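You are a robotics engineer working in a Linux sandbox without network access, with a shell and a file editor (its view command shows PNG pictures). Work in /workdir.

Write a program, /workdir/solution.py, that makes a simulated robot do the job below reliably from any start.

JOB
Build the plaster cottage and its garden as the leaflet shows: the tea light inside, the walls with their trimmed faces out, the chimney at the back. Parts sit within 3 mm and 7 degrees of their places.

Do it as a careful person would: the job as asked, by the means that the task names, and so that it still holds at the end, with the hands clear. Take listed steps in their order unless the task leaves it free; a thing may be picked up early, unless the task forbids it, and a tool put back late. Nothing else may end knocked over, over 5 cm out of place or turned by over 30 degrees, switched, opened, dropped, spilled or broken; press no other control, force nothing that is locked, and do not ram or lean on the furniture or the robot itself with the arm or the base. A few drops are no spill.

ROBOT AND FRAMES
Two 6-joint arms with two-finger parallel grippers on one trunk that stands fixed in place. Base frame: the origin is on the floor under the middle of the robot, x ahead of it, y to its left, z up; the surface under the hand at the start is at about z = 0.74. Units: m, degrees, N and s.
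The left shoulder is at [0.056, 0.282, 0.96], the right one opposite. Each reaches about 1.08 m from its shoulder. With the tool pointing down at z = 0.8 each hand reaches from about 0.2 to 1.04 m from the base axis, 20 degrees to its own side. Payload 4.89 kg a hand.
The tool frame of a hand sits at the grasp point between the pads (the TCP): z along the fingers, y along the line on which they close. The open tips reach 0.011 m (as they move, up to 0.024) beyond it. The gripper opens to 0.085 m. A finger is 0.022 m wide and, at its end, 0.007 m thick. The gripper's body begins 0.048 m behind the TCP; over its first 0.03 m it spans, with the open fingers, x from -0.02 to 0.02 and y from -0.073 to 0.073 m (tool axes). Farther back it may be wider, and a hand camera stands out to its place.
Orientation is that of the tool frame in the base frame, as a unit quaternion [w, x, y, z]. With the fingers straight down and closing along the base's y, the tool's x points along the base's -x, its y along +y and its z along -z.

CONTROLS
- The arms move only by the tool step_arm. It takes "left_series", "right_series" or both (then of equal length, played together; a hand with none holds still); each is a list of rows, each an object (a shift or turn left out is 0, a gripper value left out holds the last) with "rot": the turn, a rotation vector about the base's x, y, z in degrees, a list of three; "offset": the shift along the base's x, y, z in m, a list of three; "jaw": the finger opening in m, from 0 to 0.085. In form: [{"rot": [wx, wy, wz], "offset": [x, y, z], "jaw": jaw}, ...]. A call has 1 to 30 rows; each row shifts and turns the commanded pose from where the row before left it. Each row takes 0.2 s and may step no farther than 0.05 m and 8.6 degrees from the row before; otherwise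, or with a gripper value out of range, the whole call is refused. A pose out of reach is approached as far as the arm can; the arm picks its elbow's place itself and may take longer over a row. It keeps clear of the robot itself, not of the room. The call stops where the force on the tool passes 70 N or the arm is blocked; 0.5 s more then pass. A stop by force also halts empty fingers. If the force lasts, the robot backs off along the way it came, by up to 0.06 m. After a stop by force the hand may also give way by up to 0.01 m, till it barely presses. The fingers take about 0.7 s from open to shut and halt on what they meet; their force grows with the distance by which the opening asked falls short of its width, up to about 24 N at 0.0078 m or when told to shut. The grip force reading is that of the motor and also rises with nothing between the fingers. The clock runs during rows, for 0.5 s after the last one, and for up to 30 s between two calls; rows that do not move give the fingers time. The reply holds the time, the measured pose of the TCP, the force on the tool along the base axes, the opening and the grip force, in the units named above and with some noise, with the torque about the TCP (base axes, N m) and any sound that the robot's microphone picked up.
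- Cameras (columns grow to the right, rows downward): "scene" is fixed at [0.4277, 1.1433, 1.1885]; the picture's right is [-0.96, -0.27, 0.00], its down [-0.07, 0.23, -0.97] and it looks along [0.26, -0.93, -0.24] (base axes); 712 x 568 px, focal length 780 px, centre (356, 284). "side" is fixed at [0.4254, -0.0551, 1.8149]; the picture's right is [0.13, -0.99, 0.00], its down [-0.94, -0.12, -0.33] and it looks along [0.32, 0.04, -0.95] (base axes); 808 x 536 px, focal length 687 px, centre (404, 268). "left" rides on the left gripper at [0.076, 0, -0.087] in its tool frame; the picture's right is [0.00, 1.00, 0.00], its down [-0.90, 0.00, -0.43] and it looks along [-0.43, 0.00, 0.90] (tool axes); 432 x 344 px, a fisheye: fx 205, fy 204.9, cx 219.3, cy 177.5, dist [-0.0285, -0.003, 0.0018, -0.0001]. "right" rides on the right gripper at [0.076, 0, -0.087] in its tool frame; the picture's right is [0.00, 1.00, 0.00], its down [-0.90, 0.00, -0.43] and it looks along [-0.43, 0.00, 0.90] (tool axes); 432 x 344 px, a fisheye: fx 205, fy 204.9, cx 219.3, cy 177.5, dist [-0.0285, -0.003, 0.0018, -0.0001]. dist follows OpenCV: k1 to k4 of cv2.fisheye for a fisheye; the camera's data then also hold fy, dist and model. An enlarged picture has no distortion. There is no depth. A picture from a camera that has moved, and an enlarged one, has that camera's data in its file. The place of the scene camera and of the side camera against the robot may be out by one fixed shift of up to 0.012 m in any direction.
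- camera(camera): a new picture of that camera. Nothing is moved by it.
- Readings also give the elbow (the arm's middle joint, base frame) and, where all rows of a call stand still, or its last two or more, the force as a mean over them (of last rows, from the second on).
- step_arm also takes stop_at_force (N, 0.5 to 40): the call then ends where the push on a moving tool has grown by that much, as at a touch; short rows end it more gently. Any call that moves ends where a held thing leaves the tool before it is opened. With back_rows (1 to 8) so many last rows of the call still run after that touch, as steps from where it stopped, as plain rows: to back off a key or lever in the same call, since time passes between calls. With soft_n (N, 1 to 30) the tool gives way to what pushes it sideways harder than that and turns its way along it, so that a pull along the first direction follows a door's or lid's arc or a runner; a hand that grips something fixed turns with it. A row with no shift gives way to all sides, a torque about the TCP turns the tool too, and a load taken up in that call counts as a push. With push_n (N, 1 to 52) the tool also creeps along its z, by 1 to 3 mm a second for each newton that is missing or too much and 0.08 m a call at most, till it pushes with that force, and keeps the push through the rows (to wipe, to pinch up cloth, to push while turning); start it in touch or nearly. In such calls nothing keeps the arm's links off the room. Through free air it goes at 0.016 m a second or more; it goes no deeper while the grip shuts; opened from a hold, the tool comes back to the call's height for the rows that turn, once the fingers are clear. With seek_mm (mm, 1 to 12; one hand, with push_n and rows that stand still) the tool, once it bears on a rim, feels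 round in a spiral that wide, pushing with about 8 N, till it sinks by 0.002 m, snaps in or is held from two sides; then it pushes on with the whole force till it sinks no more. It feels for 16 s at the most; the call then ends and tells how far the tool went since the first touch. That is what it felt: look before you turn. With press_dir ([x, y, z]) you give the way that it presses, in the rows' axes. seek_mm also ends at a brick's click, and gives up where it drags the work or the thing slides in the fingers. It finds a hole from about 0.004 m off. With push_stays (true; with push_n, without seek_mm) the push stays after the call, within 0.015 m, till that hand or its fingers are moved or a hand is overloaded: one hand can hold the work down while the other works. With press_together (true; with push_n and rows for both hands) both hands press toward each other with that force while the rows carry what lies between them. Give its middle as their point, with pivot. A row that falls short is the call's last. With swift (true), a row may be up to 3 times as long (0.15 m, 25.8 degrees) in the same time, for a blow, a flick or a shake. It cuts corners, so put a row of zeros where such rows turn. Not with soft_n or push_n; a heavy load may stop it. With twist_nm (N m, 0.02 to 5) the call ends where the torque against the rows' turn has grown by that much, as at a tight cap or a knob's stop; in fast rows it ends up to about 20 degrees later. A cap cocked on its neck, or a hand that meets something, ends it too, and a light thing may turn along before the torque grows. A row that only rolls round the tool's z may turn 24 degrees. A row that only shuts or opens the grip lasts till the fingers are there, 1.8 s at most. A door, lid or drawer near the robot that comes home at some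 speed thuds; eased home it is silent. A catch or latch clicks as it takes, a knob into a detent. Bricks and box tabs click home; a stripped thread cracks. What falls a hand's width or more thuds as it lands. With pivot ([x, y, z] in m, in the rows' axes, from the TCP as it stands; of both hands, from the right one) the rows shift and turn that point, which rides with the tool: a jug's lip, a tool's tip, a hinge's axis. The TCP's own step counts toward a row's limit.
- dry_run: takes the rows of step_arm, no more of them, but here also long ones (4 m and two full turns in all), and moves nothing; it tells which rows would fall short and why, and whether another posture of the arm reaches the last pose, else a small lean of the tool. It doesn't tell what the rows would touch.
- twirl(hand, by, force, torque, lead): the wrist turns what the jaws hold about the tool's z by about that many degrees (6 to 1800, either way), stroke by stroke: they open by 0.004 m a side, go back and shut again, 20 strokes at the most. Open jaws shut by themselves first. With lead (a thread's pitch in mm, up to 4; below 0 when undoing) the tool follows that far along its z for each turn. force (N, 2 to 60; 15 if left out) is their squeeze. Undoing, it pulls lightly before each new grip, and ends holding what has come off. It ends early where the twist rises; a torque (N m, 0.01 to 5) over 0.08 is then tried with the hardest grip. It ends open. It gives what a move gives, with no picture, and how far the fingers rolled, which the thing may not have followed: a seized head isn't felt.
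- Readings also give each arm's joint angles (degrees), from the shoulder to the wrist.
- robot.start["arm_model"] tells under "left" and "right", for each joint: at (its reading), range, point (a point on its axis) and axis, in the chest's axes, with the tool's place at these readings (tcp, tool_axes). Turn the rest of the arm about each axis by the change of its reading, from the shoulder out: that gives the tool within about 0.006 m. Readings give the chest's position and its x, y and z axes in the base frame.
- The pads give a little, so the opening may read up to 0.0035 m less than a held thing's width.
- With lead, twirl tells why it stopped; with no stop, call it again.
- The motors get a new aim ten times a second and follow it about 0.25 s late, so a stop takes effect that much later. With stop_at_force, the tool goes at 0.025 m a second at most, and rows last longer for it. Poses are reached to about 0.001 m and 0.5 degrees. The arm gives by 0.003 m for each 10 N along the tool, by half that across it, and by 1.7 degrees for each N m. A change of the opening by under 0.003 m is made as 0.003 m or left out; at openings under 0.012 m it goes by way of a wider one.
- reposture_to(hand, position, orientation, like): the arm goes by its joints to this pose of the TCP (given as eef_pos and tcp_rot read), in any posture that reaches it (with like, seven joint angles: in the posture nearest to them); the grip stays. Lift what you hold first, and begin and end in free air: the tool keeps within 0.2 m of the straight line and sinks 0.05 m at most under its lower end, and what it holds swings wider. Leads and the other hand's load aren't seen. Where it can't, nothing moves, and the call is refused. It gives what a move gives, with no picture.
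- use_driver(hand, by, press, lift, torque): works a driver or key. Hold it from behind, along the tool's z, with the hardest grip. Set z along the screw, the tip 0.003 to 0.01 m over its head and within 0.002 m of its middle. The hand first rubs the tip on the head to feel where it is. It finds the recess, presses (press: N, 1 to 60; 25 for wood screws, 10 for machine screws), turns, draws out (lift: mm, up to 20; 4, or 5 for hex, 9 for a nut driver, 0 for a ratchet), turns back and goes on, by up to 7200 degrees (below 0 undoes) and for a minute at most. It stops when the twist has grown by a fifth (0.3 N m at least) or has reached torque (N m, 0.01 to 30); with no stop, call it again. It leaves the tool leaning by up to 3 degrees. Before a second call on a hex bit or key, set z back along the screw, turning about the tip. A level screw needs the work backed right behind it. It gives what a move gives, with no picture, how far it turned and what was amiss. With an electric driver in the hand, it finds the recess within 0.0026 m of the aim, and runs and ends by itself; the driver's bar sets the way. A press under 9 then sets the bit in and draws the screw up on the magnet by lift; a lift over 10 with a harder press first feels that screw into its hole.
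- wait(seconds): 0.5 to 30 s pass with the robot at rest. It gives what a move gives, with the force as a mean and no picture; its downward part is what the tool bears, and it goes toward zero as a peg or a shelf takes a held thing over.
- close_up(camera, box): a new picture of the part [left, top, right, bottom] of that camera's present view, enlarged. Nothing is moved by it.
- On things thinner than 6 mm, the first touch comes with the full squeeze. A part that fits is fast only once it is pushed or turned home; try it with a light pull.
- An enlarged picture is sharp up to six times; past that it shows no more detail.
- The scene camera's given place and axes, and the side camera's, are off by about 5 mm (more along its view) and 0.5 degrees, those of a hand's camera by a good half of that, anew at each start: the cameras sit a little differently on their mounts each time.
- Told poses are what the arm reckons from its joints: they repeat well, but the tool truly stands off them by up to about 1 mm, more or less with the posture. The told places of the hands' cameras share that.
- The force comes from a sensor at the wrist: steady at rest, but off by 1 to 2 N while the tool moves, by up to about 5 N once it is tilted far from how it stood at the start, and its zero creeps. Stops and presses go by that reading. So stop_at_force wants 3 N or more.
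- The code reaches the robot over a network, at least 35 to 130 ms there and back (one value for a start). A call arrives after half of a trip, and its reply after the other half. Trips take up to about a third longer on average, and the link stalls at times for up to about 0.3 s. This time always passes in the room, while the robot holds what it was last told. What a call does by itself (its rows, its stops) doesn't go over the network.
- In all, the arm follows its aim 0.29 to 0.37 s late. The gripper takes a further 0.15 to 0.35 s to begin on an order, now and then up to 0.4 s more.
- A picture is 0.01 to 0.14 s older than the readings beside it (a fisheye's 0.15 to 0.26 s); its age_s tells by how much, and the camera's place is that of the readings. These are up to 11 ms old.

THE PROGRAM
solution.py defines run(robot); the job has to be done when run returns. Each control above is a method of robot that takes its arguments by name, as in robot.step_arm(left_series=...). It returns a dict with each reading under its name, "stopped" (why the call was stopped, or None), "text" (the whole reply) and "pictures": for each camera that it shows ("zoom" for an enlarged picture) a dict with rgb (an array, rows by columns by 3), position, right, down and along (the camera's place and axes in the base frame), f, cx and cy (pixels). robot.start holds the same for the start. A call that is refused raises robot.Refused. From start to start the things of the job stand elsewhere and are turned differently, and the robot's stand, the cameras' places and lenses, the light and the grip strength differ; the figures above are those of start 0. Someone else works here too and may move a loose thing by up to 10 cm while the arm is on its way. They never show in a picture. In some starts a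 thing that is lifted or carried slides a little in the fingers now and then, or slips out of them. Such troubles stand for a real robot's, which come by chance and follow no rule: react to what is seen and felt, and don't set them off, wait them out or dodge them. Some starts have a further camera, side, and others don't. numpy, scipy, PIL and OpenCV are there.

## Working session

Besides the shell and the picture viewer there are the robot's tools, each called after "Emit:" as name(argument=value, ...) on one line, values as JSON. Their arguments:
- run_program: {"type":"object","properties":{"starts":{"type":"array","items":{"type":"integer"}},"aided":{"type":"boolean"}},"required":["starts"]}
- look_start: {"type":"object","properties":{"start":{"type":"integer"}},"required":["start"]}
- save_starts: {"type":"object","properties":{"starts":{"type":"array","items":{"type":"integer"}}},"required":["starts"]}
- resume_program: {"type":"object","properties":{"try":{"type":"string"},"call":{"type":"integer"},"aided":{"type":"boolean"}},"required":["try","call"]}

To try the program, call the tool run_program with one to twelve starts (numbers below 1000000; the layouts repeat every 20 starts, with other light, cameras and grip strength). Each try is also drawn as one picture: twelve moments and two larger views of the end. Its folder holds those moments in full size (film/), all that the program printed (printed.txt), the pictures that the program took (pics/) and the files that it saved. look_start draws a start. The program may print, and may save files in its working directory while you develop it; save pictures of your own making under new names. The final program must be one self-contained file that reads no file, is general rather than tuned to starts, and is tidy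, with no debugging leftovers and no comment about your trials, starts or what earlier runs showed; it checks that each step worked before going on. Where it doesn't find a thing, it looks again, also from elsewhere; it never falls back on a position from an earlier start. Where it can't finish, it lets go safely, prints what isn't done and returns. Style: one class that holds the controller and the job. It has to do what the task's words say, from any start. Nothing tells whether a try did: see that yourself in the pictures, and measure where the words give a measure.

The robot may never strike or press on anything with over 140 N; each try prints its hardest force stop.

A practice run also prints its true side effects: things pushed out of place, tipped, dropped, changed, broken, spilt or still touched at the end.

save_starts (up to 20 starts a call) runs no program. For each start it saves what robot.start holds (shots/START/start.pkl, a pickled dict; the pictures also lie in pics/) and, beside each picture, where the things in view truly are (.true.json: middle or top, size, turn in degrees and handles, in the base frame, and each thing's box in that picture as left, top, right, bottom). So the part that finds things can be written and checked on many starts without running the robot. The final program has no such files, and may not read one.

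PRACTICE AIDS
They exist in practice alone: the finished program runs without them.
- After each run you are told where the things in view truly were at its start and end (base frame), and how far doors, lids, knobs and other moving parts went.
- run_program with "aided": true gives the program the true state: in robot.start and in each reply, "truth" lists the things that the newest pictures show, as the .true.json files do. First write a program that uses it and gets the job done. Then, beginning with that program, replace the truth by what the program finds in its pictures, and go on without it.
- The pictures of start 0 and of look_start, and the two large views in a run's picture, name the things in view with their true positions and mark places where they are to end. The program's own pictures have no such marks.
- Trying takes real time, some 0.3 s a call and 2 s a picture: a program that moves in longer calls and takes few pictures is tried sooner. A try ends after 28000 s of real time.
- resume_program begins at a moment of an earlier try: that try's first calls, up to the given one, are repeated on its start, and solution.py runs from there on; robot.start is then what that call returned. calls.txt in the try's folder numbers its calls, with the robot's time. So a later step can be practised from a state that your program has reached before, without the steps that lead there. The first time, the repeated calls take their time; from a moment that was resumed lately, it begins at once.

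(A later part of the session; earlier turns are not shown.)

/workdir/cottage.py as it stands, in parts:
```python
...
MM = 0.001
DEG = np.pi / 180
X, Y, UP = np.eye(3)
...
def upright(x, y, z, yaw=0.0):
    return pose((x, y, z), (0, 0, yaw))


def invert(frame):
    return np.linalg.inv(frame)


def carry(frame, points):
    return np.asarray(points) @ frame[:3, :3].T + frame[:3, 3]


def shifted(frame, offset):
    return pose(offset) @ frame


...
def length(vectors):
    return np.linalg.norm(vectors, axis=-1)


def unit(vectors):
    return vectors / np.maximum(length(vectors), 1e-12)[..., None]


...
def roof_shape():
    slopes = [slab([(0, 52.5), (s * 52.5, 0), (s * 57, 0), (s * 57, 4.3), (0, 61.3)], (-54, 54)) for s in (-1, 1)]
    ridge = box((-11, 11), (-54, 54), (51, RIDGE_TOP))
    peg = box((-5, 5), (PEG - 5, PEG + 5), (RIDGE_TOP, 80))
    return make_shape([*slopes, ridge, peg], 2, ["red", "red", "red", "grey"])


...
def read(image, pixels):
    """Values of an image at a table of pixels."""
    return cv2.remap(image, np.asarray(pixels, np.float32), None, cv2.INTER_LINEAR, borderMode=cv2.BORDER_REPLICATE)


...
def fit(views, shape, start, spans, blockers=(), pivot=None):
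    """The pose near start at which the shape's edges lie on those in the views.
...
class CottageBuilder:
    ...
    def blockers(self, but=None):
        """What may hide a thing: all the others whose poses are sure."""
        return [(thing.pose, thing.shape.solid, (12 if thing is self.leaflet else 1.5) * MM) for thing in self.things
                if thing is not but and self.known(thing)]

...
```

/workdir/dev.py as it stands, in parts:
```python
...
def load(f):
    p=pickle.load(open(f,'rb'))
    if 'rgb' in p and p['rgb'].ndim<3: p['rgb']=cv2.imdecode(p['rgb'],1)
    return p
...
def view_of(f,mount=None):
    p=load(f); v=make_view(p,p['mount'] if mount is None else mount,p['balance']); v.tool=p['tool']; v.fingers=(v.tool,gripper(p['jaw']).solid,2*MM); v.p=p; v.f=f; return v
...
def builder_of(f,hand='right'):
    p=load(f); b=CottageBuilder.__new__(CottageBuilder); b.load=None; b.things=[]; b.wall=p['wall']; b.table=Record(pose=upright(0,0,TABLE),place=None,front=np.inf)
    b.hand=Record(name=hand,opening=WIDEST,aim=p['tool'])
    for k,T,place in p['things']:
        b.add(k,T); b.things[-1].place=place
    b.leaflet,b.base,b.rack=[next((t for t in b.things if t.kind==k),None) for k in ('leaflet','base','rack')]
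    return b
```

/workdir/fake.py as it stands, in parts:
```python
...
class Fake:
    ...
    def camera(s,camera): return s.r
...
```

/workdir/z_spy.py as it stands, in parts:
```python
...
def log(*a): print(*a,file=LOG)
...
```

```bash
cd /workdir && for s in 138 128; do echo == $s; awk '/PLAN roof/{f=1} /PLAN left tree/{f=0} f' runs/032_start$s/log.txt | cut -c1-170; done
```

```text
== 138
317s c180 l == PLAN roof right  cost 0.5 [ 0.   0.  80.3  0.  -0.  90. ] w 22 at [ 691.4 -331.   740.     0.     0.   117.9] cpu 1
325s c183 r v54 confirm roof  merit 0.82 share 0.84 n 528 d [-0.9  0.2  0.1] err [-0.5  0.1  0. ] yaw 0.1 tilt 0
327s c185 r v55 hover roof share 0.82 merit 0.78 n 422 [0.  0.  0.1] err [-0.5  0.1  0. ] yaw 0.1 tilt 0
330s c186 r   feel True  [-0.1  1.2  0.1  0.1  0.  -0.3] [0.3 0.2 1.2]
333s c189 r   squeeze 21.4>22.1/2 18.0>22.1/18
333s c189 r   gripped roof [ 0.7 -0.3 -0.1] gap 22.1 18.3
338s c192 r v56   in hand roof centre [0.  0.1] foot 0.0 turn 0.0 true [ 1.  -0.3 -0.3] tilt 0
338s c192 r v56 confirm base  merit 0.95 share 0.99 n 290 d [-1.5 -0.6 -0.3] err [-0.1 -0.9  0. ] yaw -0.6 tilt 0
340s c194 r v57   in hand roof centre [ 0.  -0.7] foot 0.0 turn 0.0 true [ 0.3  0.6 -0.5] tilt 0
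340s c194 r v57 confirm base  merit 0.93 share 0.99 n 329 d [-0.2  0.2 -0. ] err [-0.2 -0.7  0. ] yaw -0.7 tilt 0
343s c197 r   line 3 [ 0.3 -0.2  0.1] [ 0.2 -0.3 -0.1] spare 160
350s c198 r   feel False load [ 0.6  0.2  7.2 -0.3  0.1 -0. ] [0.2 0.4 0.7]
354s c202 r v58 confirm base  merit 0.80 share 0.87 n 448 d [-0.6  0.7 -0. ] err [-0.9  0.   0. ] yaw -0.7 tilt 0
354s c202 r v58 confirm roof  merit 0.77 share 0.85 n 608 d [ 1.2  0.1 -0.1] err [-0.7  0.5 -1.5] yaw 0.2 tilt 0
354s c202 r misfit 0.39 roof [ 0.2 -1.2 -0.   0.   0.  -0.1]
354s c202 r == PLAN chimney right  cost 0.2 [ 0.   0.  41.1  0.  -0.  90. ] w 25 at [ 748.9 -468.2  740.     0.     0.    45.7] cpu 0
358s c204 r v59 confirm chimney  merit 0.84 share 0.89 n 266 d [-0.2  1.   0.2] err [-1.3  0.8  0.1] yaw -0.1 tilt 0
360s c206 r v60 hover chimney share 0.88 merit 0.75 n 238 [ 0.  -0.5 -0.2] err [-1.3  0.8  0.1] yaw -0.1 tilt 0
362s c207 r   feel True  [-0.4  0.2 -0.2  0.  -0.   0.2] [0.5 0.5 0.2]
366s c210 r   squeeze 24.2>24.9/2 20.8>24.9/17
366s c210 r   gripped chimney [ 1.5  0.4 -0.1] gap 24.9 17.4
371s c213 r v61   in hand chimney centre [-0.   1.7] foot -0.0 turn 0.0 true [ 1.5 -0.   0.1] tilt 0
371s c213 r v61 confirm roof  merit 0.79 share 0.80 n 320 d [ 0.6 -0.8  0.2] err [-0.1 -0.4 -1.5] yaw 0.4 tilt 0
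373s c215 r v62   in hand chimney centre [0.  1.7] foot 0.0 turn -0.0 true [1.8 0.3 0.1] tilt 0
373s c215 r v62 confirm roof  merit 0.80 share 0.82 n 323 d [-0.3  0.4 -0. ] err [-0.4  0.1 -1.5] yaw 0.4 tilt 0
375s c217 r   line 2 [ 0.  -0.  -0.1] [-0.1 -0.1 -0. ] spare 178
379s c218 r   feel False load [-0.2  0.1 17.8 -0.  -0.2 -0. ] [-0.3  0.1 -0.5]
397s c219 r   SEEK [ 1.6  0.5 -8.5] 
397s c220 r v63   in hand chimney centre [0.  1.8] foot 0.0 turn -0.0 true [ 1.9 -0.1  0.5] tilt 0
397s c220 r v63 confirm roof  merit 0.77 share 0.78 n 313 d [3.7 0.1 0.2] err [ 0.3  0.1 -1.5] yaw -0.4 tilt 0
410s c230 r v64 confirm roof  merit 0.79 share 0.83 n 455 d [ 1.5 -0.  -0.2] err [ 0.1  0.  -1.5] yaw -0.8 tilt 0
410s c230 r v64 confirm chimney  merit 0.88 share 0.92 n 263 d [-1.   0.6  0.2] err [ 0.1  0.3 -0.4] yaw 0.3 tilt 0
410s c230 r misfit 0.40 chimney [0.6 1.  0.  0.  0.  0.2]
== 128
561s c300 l == PLAN roof right  cost 1.5 [ -0.   -0.   80.3  -0.    0.  -90. ] w 22 at [ 861.1 -561.6  740.     0.     0.    58.1] cpu 1
571s c303 r v68 confirm roof  merit 0.85 share 0.86 n 520 d [-0.4 -0.  -0. ] err [0.7 1.4 0. ] yaw 0.1 tilt 0
576s c305 r v69 hover roof share 0.78 merit 0.61 n 417 [ 0.3  0.5 -0.2] err [0.7 1.4 0. ] yaw 0.1 tilt 0
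578s c306 r   feel True  [-0.4  1.3  0.8  0.1  0.1 -0.1] [ 0.  -0.4  1. ]
582s c309 r   squeeze 21.4>22.1/3 18.0>22.1/19
582s c309 r   gripped roof [ 0.2  1.8 -0.1] gap 22.1 19.2
590s c311 r   TRUE-SLIDE roof [ 0.6 -2.4 -3.5] tilt 0 gap 22.1 z 0.902 rows 25
590s c312 r v70   in hand roof centre [ 0.  -3.8] foot 0.0 turn 0.0 true [ 0.8 -1.6 -3.6] tilt 0
590s c312 r v70 confirm base  merit 0.97 share 1.00 n 464 d [ 0.5  1.3 -0.2] err [0.1 1.1 0. ] yaw 0.6 tilt 0
591s c314 r v71   in hand roof centre [ 0.  -2.4] foot 0.0 turn 0.0 true [ 0.1 -1.3 -3.9] tilt 0
591s c314 r v71 confirm base  merit 0.97 share 1.00 n 488 d [-0.2  0.4 -0. ] err [-0.1  1.5  0. ] yaw 0.6 tilt 0
594s c316 r   line 2 [ 0.2 -0.2 -0.3] [-0.3  0.1 -0.1] spare 74
600s c317 r   feel False load [ 0.   0.5 10.9 -0.  -0.1 -0.1] [-0.8 -0.2  1.4]
604s c321 r v72 confirm base  merit 0.87 share 0.89 n 629 d [-0.2 -0.5 -0. ] err [-0.3  1.   0. ] yaw 0.6 tilt 0
604s c321 r v72 confirm roof  merit 0.75 share 0.79 n 560 d [1.8 0.7 0. ] err [ 0.4  1.  -1.5] yaw 0.6 tilt 0
604s c321 r misfit 0.64 roof [-0.6  1.8  0.   0.   0.   0. ]
604s c321 r == PLAN chimney right  cost 0.4 [ -0.    0.   41.1  -0.    0.  180. ] w 25 at [ 856.1 -285.1  740.     0.     0.    15.1] cpu 0
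607s c323 r v73 confirm chimney  merit 0.85 share 0.90 n 196 d [0.  0.1 1.1] err [1.1 1.1 0.1] yaw 0.2 tilt 0
609s c325 r v74 hover chimney share 0.78 merit 0.62 n 238 [-0.5 -0.1 -0.1] err [1.1 1.1 0.1] yaw 0.2 tilt 0
612s c326 r   feel True  [ 0.1  0.8  0.6 -0.1 -0.2  0.1] [-0.4 -0.8  0.8]
616s c329 r   squeeze 24.2>24.8/3 20.8>24.8/18
616s c329 r   gripped chimney [-1.2 -1.4 -0. ] gap 24.8 18.0
620s c332 r v75   in hand chimney centre [-0.  -0.7] foot -0.0 turn 0.0 true [-0.8 -0.9  0.1] tilt 0
620s c332 r v75 confirm roof  merit 0.86 share 0.87 n 220 d [ 0.  -0.5  0. ] err [ 0.4  0.5 -1.5] yaw 0.6 tilt 0
621s c334 r v76   in hand chimney centre [-0.  -0.9] foot -0.0 turn 0.0 true [-0.9 -1.5  0.6] tilt 0
621s c334 r v76 confirm roof  merit 0.86 share 0.87 n 221 d [-0.   0.6 -0. ] err [ 0.4  1.  -1.5] yaw 0.6 tilt 0
626s c338 r   line 4 [-0.2  0.1  0. ] [-0.1 -0.   0.1] spare 35
632s c339 r   feel False load [-0.3 -0.1  6.  -0.2  0.   0. ] [ 0.5 -0.5  1.2]
632s c340 r v77   in hand chimney centre [ 0.  -0.8] foot 0.0 turn 0.0 true [-1.1 -1.5  0.4] tilt 0
632s c340 r v77 confirm roof  merit 0.88 share 0.89 n 182 d [ 0.2 -0.1 -0. ] err [ 0.5  0.9 -1.5] yaw 0.6 tilt 0
639s c345 r v78 confirm roof  merit 0.75 share 0.76 n 271 d [ 0.1  0.3 -0.2] err [ 0.5  1.3 -1.5] yaw 0.4 tilt 0
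639s c345 r v78 confirm chimney  merit 0.85 share 0.89 n 256 d [-0.8 -0.3  0.9] err [ 0.5  0.6 -0.4] yaw 0.3 tilt 0
639s c345 r misfit 0.30 chimney [ 0.3 -0.9  0.   0.   0.  90.9]
```

```bash
cd /workdir && cat chk.py; cat > t50.py <<'E'
from dev import *
rows=[]
for d in sorted(glob.glob('runs/02[5-9]_*')+glob.glob('runs/03[012]_*')):
    fs=sorted(glob.glob(d+'/v*.pkl'))
    if not fs: continue
    S={}
    for f in fs[::-1][:25]:
        p=pickle.load(open(f,'rb'))
        for t in p['truth'] or []: S.setdefault(t['name'],t)
    if 'cottage roof' not in S or S['cottage roof']['centre'][2]<.83 or 'chimney' not in S or S['chimney']['centre'][2]<.87 or 'garden base' not in S: continue
    B=invert(upright(*S['garden base']['centre'][:2],.74,S['garden base']['yaw']*DEG)); g=lambda n:carry(B,S[n]['centre'])*1000
    r=g('cottage roof')-[0,28,94]; c=g('chimney')-[0,62,138]; a=g('door gable')-[0,-12,57]; b=g('heart gable')-[0,68,57]
    rows.append(np.r_[r,c,a[1],b[1]])
R=np.array(rows); print(len(R)); print('mean',R.mean(0)); print('sd',R.std(0)); print(np.sort(R[:,1]).round(1)); print(np.sort(length(R[:,3:5])).round(1))
E
python3 t50.py
```

```text
# last known truth of each part against its place on the base
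import sys
from dev import *
def check(ts):
    base=[t for t in ts if t['name']=='garden base'][0]; B=upright(*base['centre'][:2],TABLE,base['yaw']*DEG); out=[]
    for name,(kind,x,y,z,yaw) in PLACES.items():
        goal=B@upright(x*MM,y*MM,z*MM,yaw*DEG); c=carry(goal,SHAPES[kind].middle)
        cand=[t for t in ts if NAMES.get(t['name'])==kind]
        if not cand: continue
        t=min(cand,key=lambda t:length(c-t['centre'])); e=B[:3,:3].T@(np.array(t['centre'])-c)*1000
        a=wrap(t['yaw']*DEG-heading(goal),period(kind) or 1e-9)/DEG
        out.append((name,e,a,t.get('tilt',0)))
    return out
if __name__=='__main__':
  for d in sorted(glob.glob(f'runs/{sys.argv[1]}_start*'),key=lambda d:int(d.split('start')[1])):
    fs=sorted(glob.glob(d+'/v*.pkl')); seen={}
    for f in fs[-12:]:
        ts=load(f)['truth']
        if any(t['name']=='garden base' for t in ts):
            for name,e,a,tilt in check(ts):
                if length(e)<25 or name not in seen: seen[name]=(e,a,tilt)
    print(d.split('start')[1],'|','; '.join(f'{n} {np.round(e,1)} {a:.0f} t{t}' for n,(e,a,t) in seen.items() if length(e)>2.0 or abs(a)>4 or t>2))
31
mean [-0.16  0.    0.71 -0.28 -0.03  0.71 -0.98  0.63]
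sd [0.53 0.92 0.45 0.91 1.15 0.45 2.18 1.8 ]
[-2.  -1.6 -1.2 -0.9 -0.9 -0.9 -0.8 -0.8 -0.7 -0.5 -0.4 -0.   0.   0.   0.   0.   0.   0.1  0.1  0.1  0.1  0.1  0.8  1.   1.   1.   1.   1.   1.1  1.3  2.1]
[0.  0.1 0.8 0.8 0.8 0.8 0.9 1.  1.1 1.1 1.1 1.2 1.2 1.2 1.3 1.3 1.3 1.3 1.4 1.4 1.6 1.6 1.6 1.7 1.9 1.9 2.  2.2 2.2 2.3 3.2]
```

```bash
cd /workdir && for s in 135 136; do echo == $s; awk '/PLAN left fence/{f=1} /PLAN right fence/{f=0} f' runs/032_start$s/log.txt | grep -v "confirm base" | cut -c1-150 | head -44; done
```

```text
== 135
504s c300 r == PLAN left fence right  cost 1.3 [-13.   -0.   40.5  -0.   -0.   -0. ] w 8 at [ 720.9  157.5  748.     0.     0.  -101.9] cpu 0
507s c302 r v84 confirm rack  merit 0.91 share 0.95 n 430 d [ 0.2 -0.8 -0.2] err [-0.1 -0.4  0. ] yaw -0.2 tilt 0
507s c302 r v84 confirm fence  merit 0.71 share 0.71 n 450 d [-0.3  0.1 -0.6] err [-0.4 -0.  -0.4] yaw -0.6 tilt 0
509s c304 r v85 hover fence share 0.88 merit 0.86 n 245 [0.3 0.4 0.5] err [-0.4 -0.  -0.4] yaw -0.6 tilt 0
512s c305 r   feel True  [-0.2 -0.2  0.1  0.1  0.  -0.3] [-0.1  0.4  0.4]
518s c310 r   squeeze 7.4>8.1/4 4.0>8.1/27 7.5>8.1/0 4.1>8.1/18
518s c310 r   gripped fence [ 0.1 -0.5  0.4] gap 8.1 18.3
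522s c313 r v86   in hand fence centre [-0.  0.] foot -0.0 turn 0.0 true [ 1.3 -0.   0.7] tilt 0
524s c315 r v87   in hand fence centre [-0.  0.] foot -0.0 turn -0.0 true [ 1.3 -0.3  0.2] tilt 0
530s c320 r   line 5 [-0.5  0.1  0.1] [ 0.  -0.2  0.1] spare 123
534s c321 r   feel False load [ 0.1  0.  13.1 -0.1 -0.   0.1] [ 0.1 -0.3  0.6]
536s c323 r v88   in hand fence centre [-0.  0.] foot -0.0 turn 0.0 true [ 0.6 -0.2  0.4] tilt 0
542s c328 r   line 5 [-0.1 -0.7 -0.1] [ 0.  -0.2  0.1] spare 124
546s c329 r   feel False load [ 0.3 -0.4 13.6 -0.  -0.1 -0.1] [0.  0.9 0.1]
548s c331 r v89   in hand fence centre [0. 0.] foot 0.0 turn 0.0 true [ 1.1 -0.1  0.8] tilt 0
554s c336 r   line 5 [-0.3 -0.2  0.1] [ 0.2 -0.2 -0. ] spare 123
558s c337 r   feel False load [-0.3 -0.2 13.8  0.  -0.  -0. ] [-0.1  0.1  0.8]
559s c339 r v90   in hand fence centre [0. 0.] foot 0.0 turn 0.0 true [0.9 0.2 0.1] tilt 0
562s c341 r   line 2 [-0.3  0.3  0.1] [ 0.2 -0.2  0.1] spare 121
566s c342 r   feel False load [-0.  -0.2 13.3  0.2 -0.   0. ] [-0.5  0.2  0.8]
568s c344 r v91   in hand fence centre [0. 0.] foot 0.0 turn 0.0 true [ 0.9 -0.3  0.1] tilt 0
572s c348 r   line 4 [0.1 0.5 0.2] [-0.2  0.2  0.1] spare 123
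577s c349 r   feel False load [-0.1  0.3 14.2 -0.   0.   0.1] [-0.3  0.1  0.4]
578s c351 r v92   in hand fence centre [0. 0.] foot 0.0 turn -0.0 true [ 0.5 -0.5 -0.2] tilt 0
580s c352 r   line 1 [ 0.1  0.2 -0.3] [ 0.2 -0.3 -0.4] spare 123
584s c353 r   feel False load [-0.2  0.1 13.8  0.  -0.2 -0.3] [-0.3  0.3  0.8]
586s c355 r v93   in hand fence centre [-0.  0.] foot -0.0 turn -0.0 true [ 0.2 -0.1  0.2] tilt 0
592s c360 r   line 5 [0.6 0.6 0.1] [ 0.1 -0.2  0.1] spare 123
596s c361 r   feel False load [ 0.2  0.6 13.9 -0.  -0.1  0.1] [-0.3  0.1  1. ]
598s c363 r v94   in hand fence centre [0. 0.] foot 0.0 turn 0.0 true [0.1 0.  0.8] tilt 0
602s c367 r   line 4 [-0.1  0.  -0.8] [-0.1  0.2 -0.4] spare 123
606s c368 r   feel False load [-0.1  0.1 14.1  0.   0.1 -0.3] [-0.2  0.3  0.4]
608s c370 r v95   in hand fence centre [0. 0.] foot 0.0 turn 0.0 true [0.9 0.  0.4] tilt 0
612s c373 r   line 3 [ 0.2 -0.3 -0.2] [-0.1  0.2 -0.1] spare 118
616s c374 r   feel False load [ 0.4 -0.2 13.9 -0.2  0.1 -0.1] [-0.3  0.2  0.8]
618s c376 r v96   in hand fence centre [-0.  0.] foot -0.0 turn -0.0 true [ 1.1 -0.3  0.5] tilt 0
622s c380 r   line 4 [ 0.5 -0.1 -0.1] [-0.2  0.2 -0.1] spare 121
627s c381 r   feel False load [-0.   0.2 13.2 -0.   0.  -0. ] [-0.2 -0.1  0.8]
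630s c382 r   SEEK [-0.4 -0.6 -7.4]  it sank and bears again, or is held from two sides; the com
636s c386 r v97 confirm fence  merit 0.65 share 0.73 n 450 d [-0.6  0.2 -0.8] err [-1.5  0.1 -0.4] yaw -1.0 tilt 0
636s c386 r misfit 0.20 left fence [-0.3 -0.6  0.   0.   0.  -0.8]
== 136
534s c305 r == PLAN left fence right  cost 1.0 [-13.   -0.   40.5  -0.   -0.   -0. ] w 8 at [ 635.3  120.3  748.     0.     0.  -101. ] cpu 0
537s c307 r v85 confirm rack  merit 0.92 share 0.96 n 432 d [-0.5  0.3  0. ] err [0.4 1.6 0. ] yaw -0.2 tilt 0
537s c307 r v85 confirm fence  merit 0.68 share 0.68 n 386 d [-0.2  0.2 -0.1] err [-0.4  0.8 -0.4] yaw -0.0 tilt 0
539s c309 r v86 hover fence share 0.87 merit 0.86 n 266 [ 0.1 -0.1 -0.3] err [-0.4  0.8 -0.4] yaw -0.0 tilt 0
542s c310 r   feel True  [-0.6  0.1 -0.8 -0.1 -0.  -0.1] [0.7 0.1 0. ]
546s c313 r   squeeze 7.4>8.1/1 4.0>8.1/22
546s c313 r   gripped fence [-0.8  0.   0.3] gap 8.1 21.6
550s c315 r   TRUE-SLIDE fence [-0.2 -0.2 -2.4] tilt 3 gap 8.1 z 0.882 rows 9
550s c316 r v87   in hand fence centre [-0.  0.] foot -0.0 turn 0.0 true [-1.  -0.2 -2.1] tilt 3
553s c318 r v88   in hand fence centre [-0.  0.] foot -0.0 turn 0.0 true [-0.9 -0.4 -2.4] tilt 3
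554s c319 r   line 1 [ 0.2  0.3 -0.2] [-0.2 -0.   0.1] spare 171
559s c320 r   feel False load [-0.1 -0.2 13.5 -0.2  0.1  0.1] [ 0.  -0.6 -0.8]
560s c322 r v89   in hand fence centre [0. 0.] foot 0.0 turn -0.0 true [-0.8 -0.6 -1.8] tilt 3
562s c323 r   line 1 [-0.1  0.2  0. ] [-0.2 -0.   0.1] spare 172
566s c324 r   feel False load [-0.1 -0.1 16.3 -0.   0.1  0.1] [ 0.4  0.5 -0.9]
568s c326 r v90   in hand fence centre [0. 0.] foot 0.0 turn -0.0 true [-0.9 -0.6 -1.9] tilt 3
569s c327 r   line 1 [-0. -0. -0.] [ 0.1  0.2 -0.2] spare 169
573s c328 r   feel False load [ 0.  -0.1 14.9  0.1  0.3 -0.2] [0.5 0.3 0.9]
575s c330 r v91   in hand fence centre [0. 0.] foot 0.0 turn 0.0 true [-0.7 -0.6 -1.7] tilt 4
579s c333 r   line 3 [-0.3 -0.1 -0. ] [ 0.2  0.3 -0.2] spare 169
583s c334 r   feel False load [-0.2  0.1 16.9 -0.   0.1 -0.1] [0.4 0.6 0.2]
585s c336 r v92   in hand fence centre [0. 0.] foot 0.0 turn 0.0 true [-0.7  0.4 -2.1] tilt 4
587s c338 r   line 2 [-0.2  0.   0.3] [ 0.1 -0.4  0.3] spare 175
591s c339 r   feel False load [-0.1  0.2 17.3  0.2 -0.2  0.3] [ 0.4  0.5 -0.3]
593s c341 r v93   in hand fence centre [-0.  0.] foot -0.0 turn 0.0 true [-0.9  0.1 -1.8] tilt 3
595s c342 r   line 1 [ 0.  -0.2 -0.1] [-0.1 -0.1 -0. ] spare 171
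599s c343 r   feel False load [ 0.1  0.4 16.4 -0.1 -0.1 -0. ] [ 0.   0.3 -0.3]
600s c345 r v94   in hand fence centre [-0.  0.] foot -0.0 turn -0.0 true [-0.9 -0.2 -1.9] tilt 2
604s c348 r   line 3 [ 0.3 -0.3  0.1] [ 0.3  0.2 -0. ] spare 172
608s c349 r   feel False load [-0.1  0.1 17.1 -0.   0.  -0. ] [0.7 0.  0.6]
610s c351 r v95   in hand fence centre [0. 0.] foot 0.0 turn 0.0 true [-0.8 -0.7 -1.5] tilt 3
612s c352 r   line 1 [-0.2  0.1 -0.4] [-0.1 -0.1 -0.1] spare 175
615s c353 r   feel False load [-0.   0.2 16.9 -0.2 -0.1 -0. ] [0.6 0.  0.5]
617s c355 r v96   in hand fence centre [-0.  0.] foot -0.0 turn 0.0 true [-0.8 -0.1 -2. ] tilt 2
619s c356 r   line 1 [0.1 0.1 0.3] [-0.1 -0.1 -0. ] spare 168
623s c357 r   feel False load [ 0.2  0.  16.7 -0.2 -0.1 -0. ] [ 0.3 -0.2  0. ]
624s c359 r v97   in hand fence centre [ 0. -0.] foot 0.0 turn -0.0 true [-0.9 -0.2 -1.8] tilt 2
626s c360 r   line 1 [-0.1  0.2  0.1] [-0.1 -0.1 -0. ] spare 172
631s c361 r   feel False load [-0.1 -0.2  9.2 -0.2 -0.1 -0. ] [0.5 0.2 0.2]
636s c365 r v98 confirm fence  merit 0.68 share 0.73 n 450 d [ 0.  -0.1 -0.2] err [ 1.2  1.2 -0.4] yaw -0.1 tilt 0
636s c365 r misfit 0.05 left fence [ 0.1  0.  -0.   0.   0.  -0.2]
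```

```bash
cd /workdir && cat > t51.py <<'E'
import glob,re,collections,sys,numpy as np
C=collections.defaultdict(collections.Counter); S=collections.defaultdict(list)
for f in sum([glob.glob(f'runs/{r}_*/log.txt') for r in sys.argv[1:]],[]):
    t=open(f).read(); byaw=None
    for blk in t.split('== PLAN ')[1:]:
        head=blk.split('\n')[0]
        if 'relay' in head or 'None' in head or 'RECOVER' in blk or 'INJECT' in blk: continue
        kind=head.split(' cost')[0].split()[-2]
        n=len(re.findall(r'feel (?:False|True) load',blk)); s=re.findall(r'SEEK \[([^\]]*)\]',blk)
        C[kind][(str(n)+'s'*len(s))+('~' if 'TRUE-SLIDE' in blk else '')]+=1
        if s: S[kind].append(np.hypot(*list(map(float,s[0].split()))[:2]).round(1))
for k,c in C.items(): print(k,sorted(c.items(),key=lambda x:(int(re.match(r'\d+',x[0])[0]),x[0])),'seek',sorted(map(float,S[k])))
E
python3 t51.py 030 031 032
```

```text
light [('1', 25), ('1s', 3)] seek [0.7, 0.8, 3.0]
gable [('0', 4), ('1', 26), ('1~', 9), ('2', 4), ('3~', 2), ('4', 1), ('5~', 2), ('9', 1), ('10', 1), ('10s', 1)] seek [2.9]
wall [('0', 1), ('1', 21), ('1~', 3), ('2', 4), ('2~', 1), ('3', 3), ('5', 2), ('10', 2)] seek []
roof [('1', 13), ('1~', 4)] seek []
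chimney [('1', 8), ('1s', 6), ('1s~', 2), ('1~', 1)] seek [0.1, 0.3, 0.4, 0.4, 0.5, 0.5, 0.5, 1.7]
tree [('1', 28), ('1s', 4), ('1~', 2)] seek [0.2, 0.8, 2.9, 3.0]
frog [('1', 15), ('1~', 1), ('2', 1)] seek []
toadstool [('1', 14), ('1s', 3)] seek [0.7, 1.2, 1.3]
fence [('1', 12), ('3', 4), ('3~', 2), ('5', 2), ('10', 1), ('10s', 10), ('10s~', 1), ('10~', 1)] seek [0.4, 0.4, 0.4, 0.7, 1.1, 1.2, 1.2, 1.3, 1.3, 2.6, 2.9]
```

```bash
cd /workdir && cat > t52.py <<'E'
from dev import *
import re, cottage
V=[]
for d in sorted(glob.glob('runs/032_*')):
    for m in re.findall(r'v(\d+) confirm roof',open(d+'/log.txt').read())[:6]:
        v=view_of(f'{d}/v{int(m):03d}.pkl'); b=builder_of(v.f); r=next((t for t in b.things if t.kind=='roof'),None)
        if r and not v.p['held']: V.append((v,r.pose,b.blockers(r),b.base.pose))
print(len(V))
for top in (69.5,70.3,71):
    cottage.RIDGE_TOP=top; sh=cottage.roof_shape()
    for dz in (0,.5,1,1.5):
        out=[[],[]]
        for v,T,bl,B in V:
            on=T[2,3]>.78
            if on or dz==0:
                f=fit([v],sh,shifted(T,UP*dz*MM),[2.5*MM,2.5*MM,0,0,0,2*DEG],bl); t=next(t for t in v.p['truth'] if t['name']=='cottage roof')
                e=(carry(f.pose,sh.middle)-t['centre'])*1000; w=unit((T[:3,3]-v.camera[:3,3])*[1,1,0]); out[int(on)].append((f.share,e@w))
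        print(top,dz,[np.mean(o,0).round(3).tolist() if o else None for o in out])
E
python3 t52.py
```

```text
33
69.5 0 [[0.855, 0.297], [0.801, 0.642]]
69.5 0.5 [None, [0.805, 0.356]]
69.5 1 [None, [0.805, 0.079]]
69.5 1.5 [None, [0.804, -0.209]]
70.3 0 [[0.851, 0.304], [0.797, 0.613]]
70.3 0.5 [None, [0.802, 0.33]]
70.3 1 [None, [0.803, 0.055]]
70.3 1.5 [None, [0.8, -0.221]]
71 0 [[0.842, 0.315], [0.792, 0.581]]
71 0.5 [None, [0.799, 0.298]]
71 1 [None, [0.798, 0.035]]
71 1.5 [None, [0.8, -0.229]]
```

```bash
cd /workdir && wc -l src/*.py && cat mk.sh && cat ed.py && ls runs | tail -5
```

```text
  204 src/a_geom.py
  184 src/b_models.py
  311 src/c_vision.py
  202 src/d_find.py
   98 src/e_arm.py
  128 src/f_plan.py
  215 src/h_robot.py
  224 src/i_look.py
  277 src/j_job.py
 1843 total
#!/bin/bash
cd /workdir; cat src/[a-y]_*.py $1 > solution.py; python3 -c "import solution" && wc -l solution.py
def sub(f,a,b,n=1):
    f='src/'+f; s=open(f).read(); assert s.count(a)>=1,(f,a); open(f,'w').write(s.replace(a,b) if n==0 else s.replace(a,b,n))
def cut(f,a,b,new):
    f='src/'+f; s=open(f).read(); i=s.index(a); j=s.index(b,i) if b else len(s); open(f,'w').write(s[:i]+new+s[j:])
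035_start139
036_start139
037_start139
038_start137
039_start132
```

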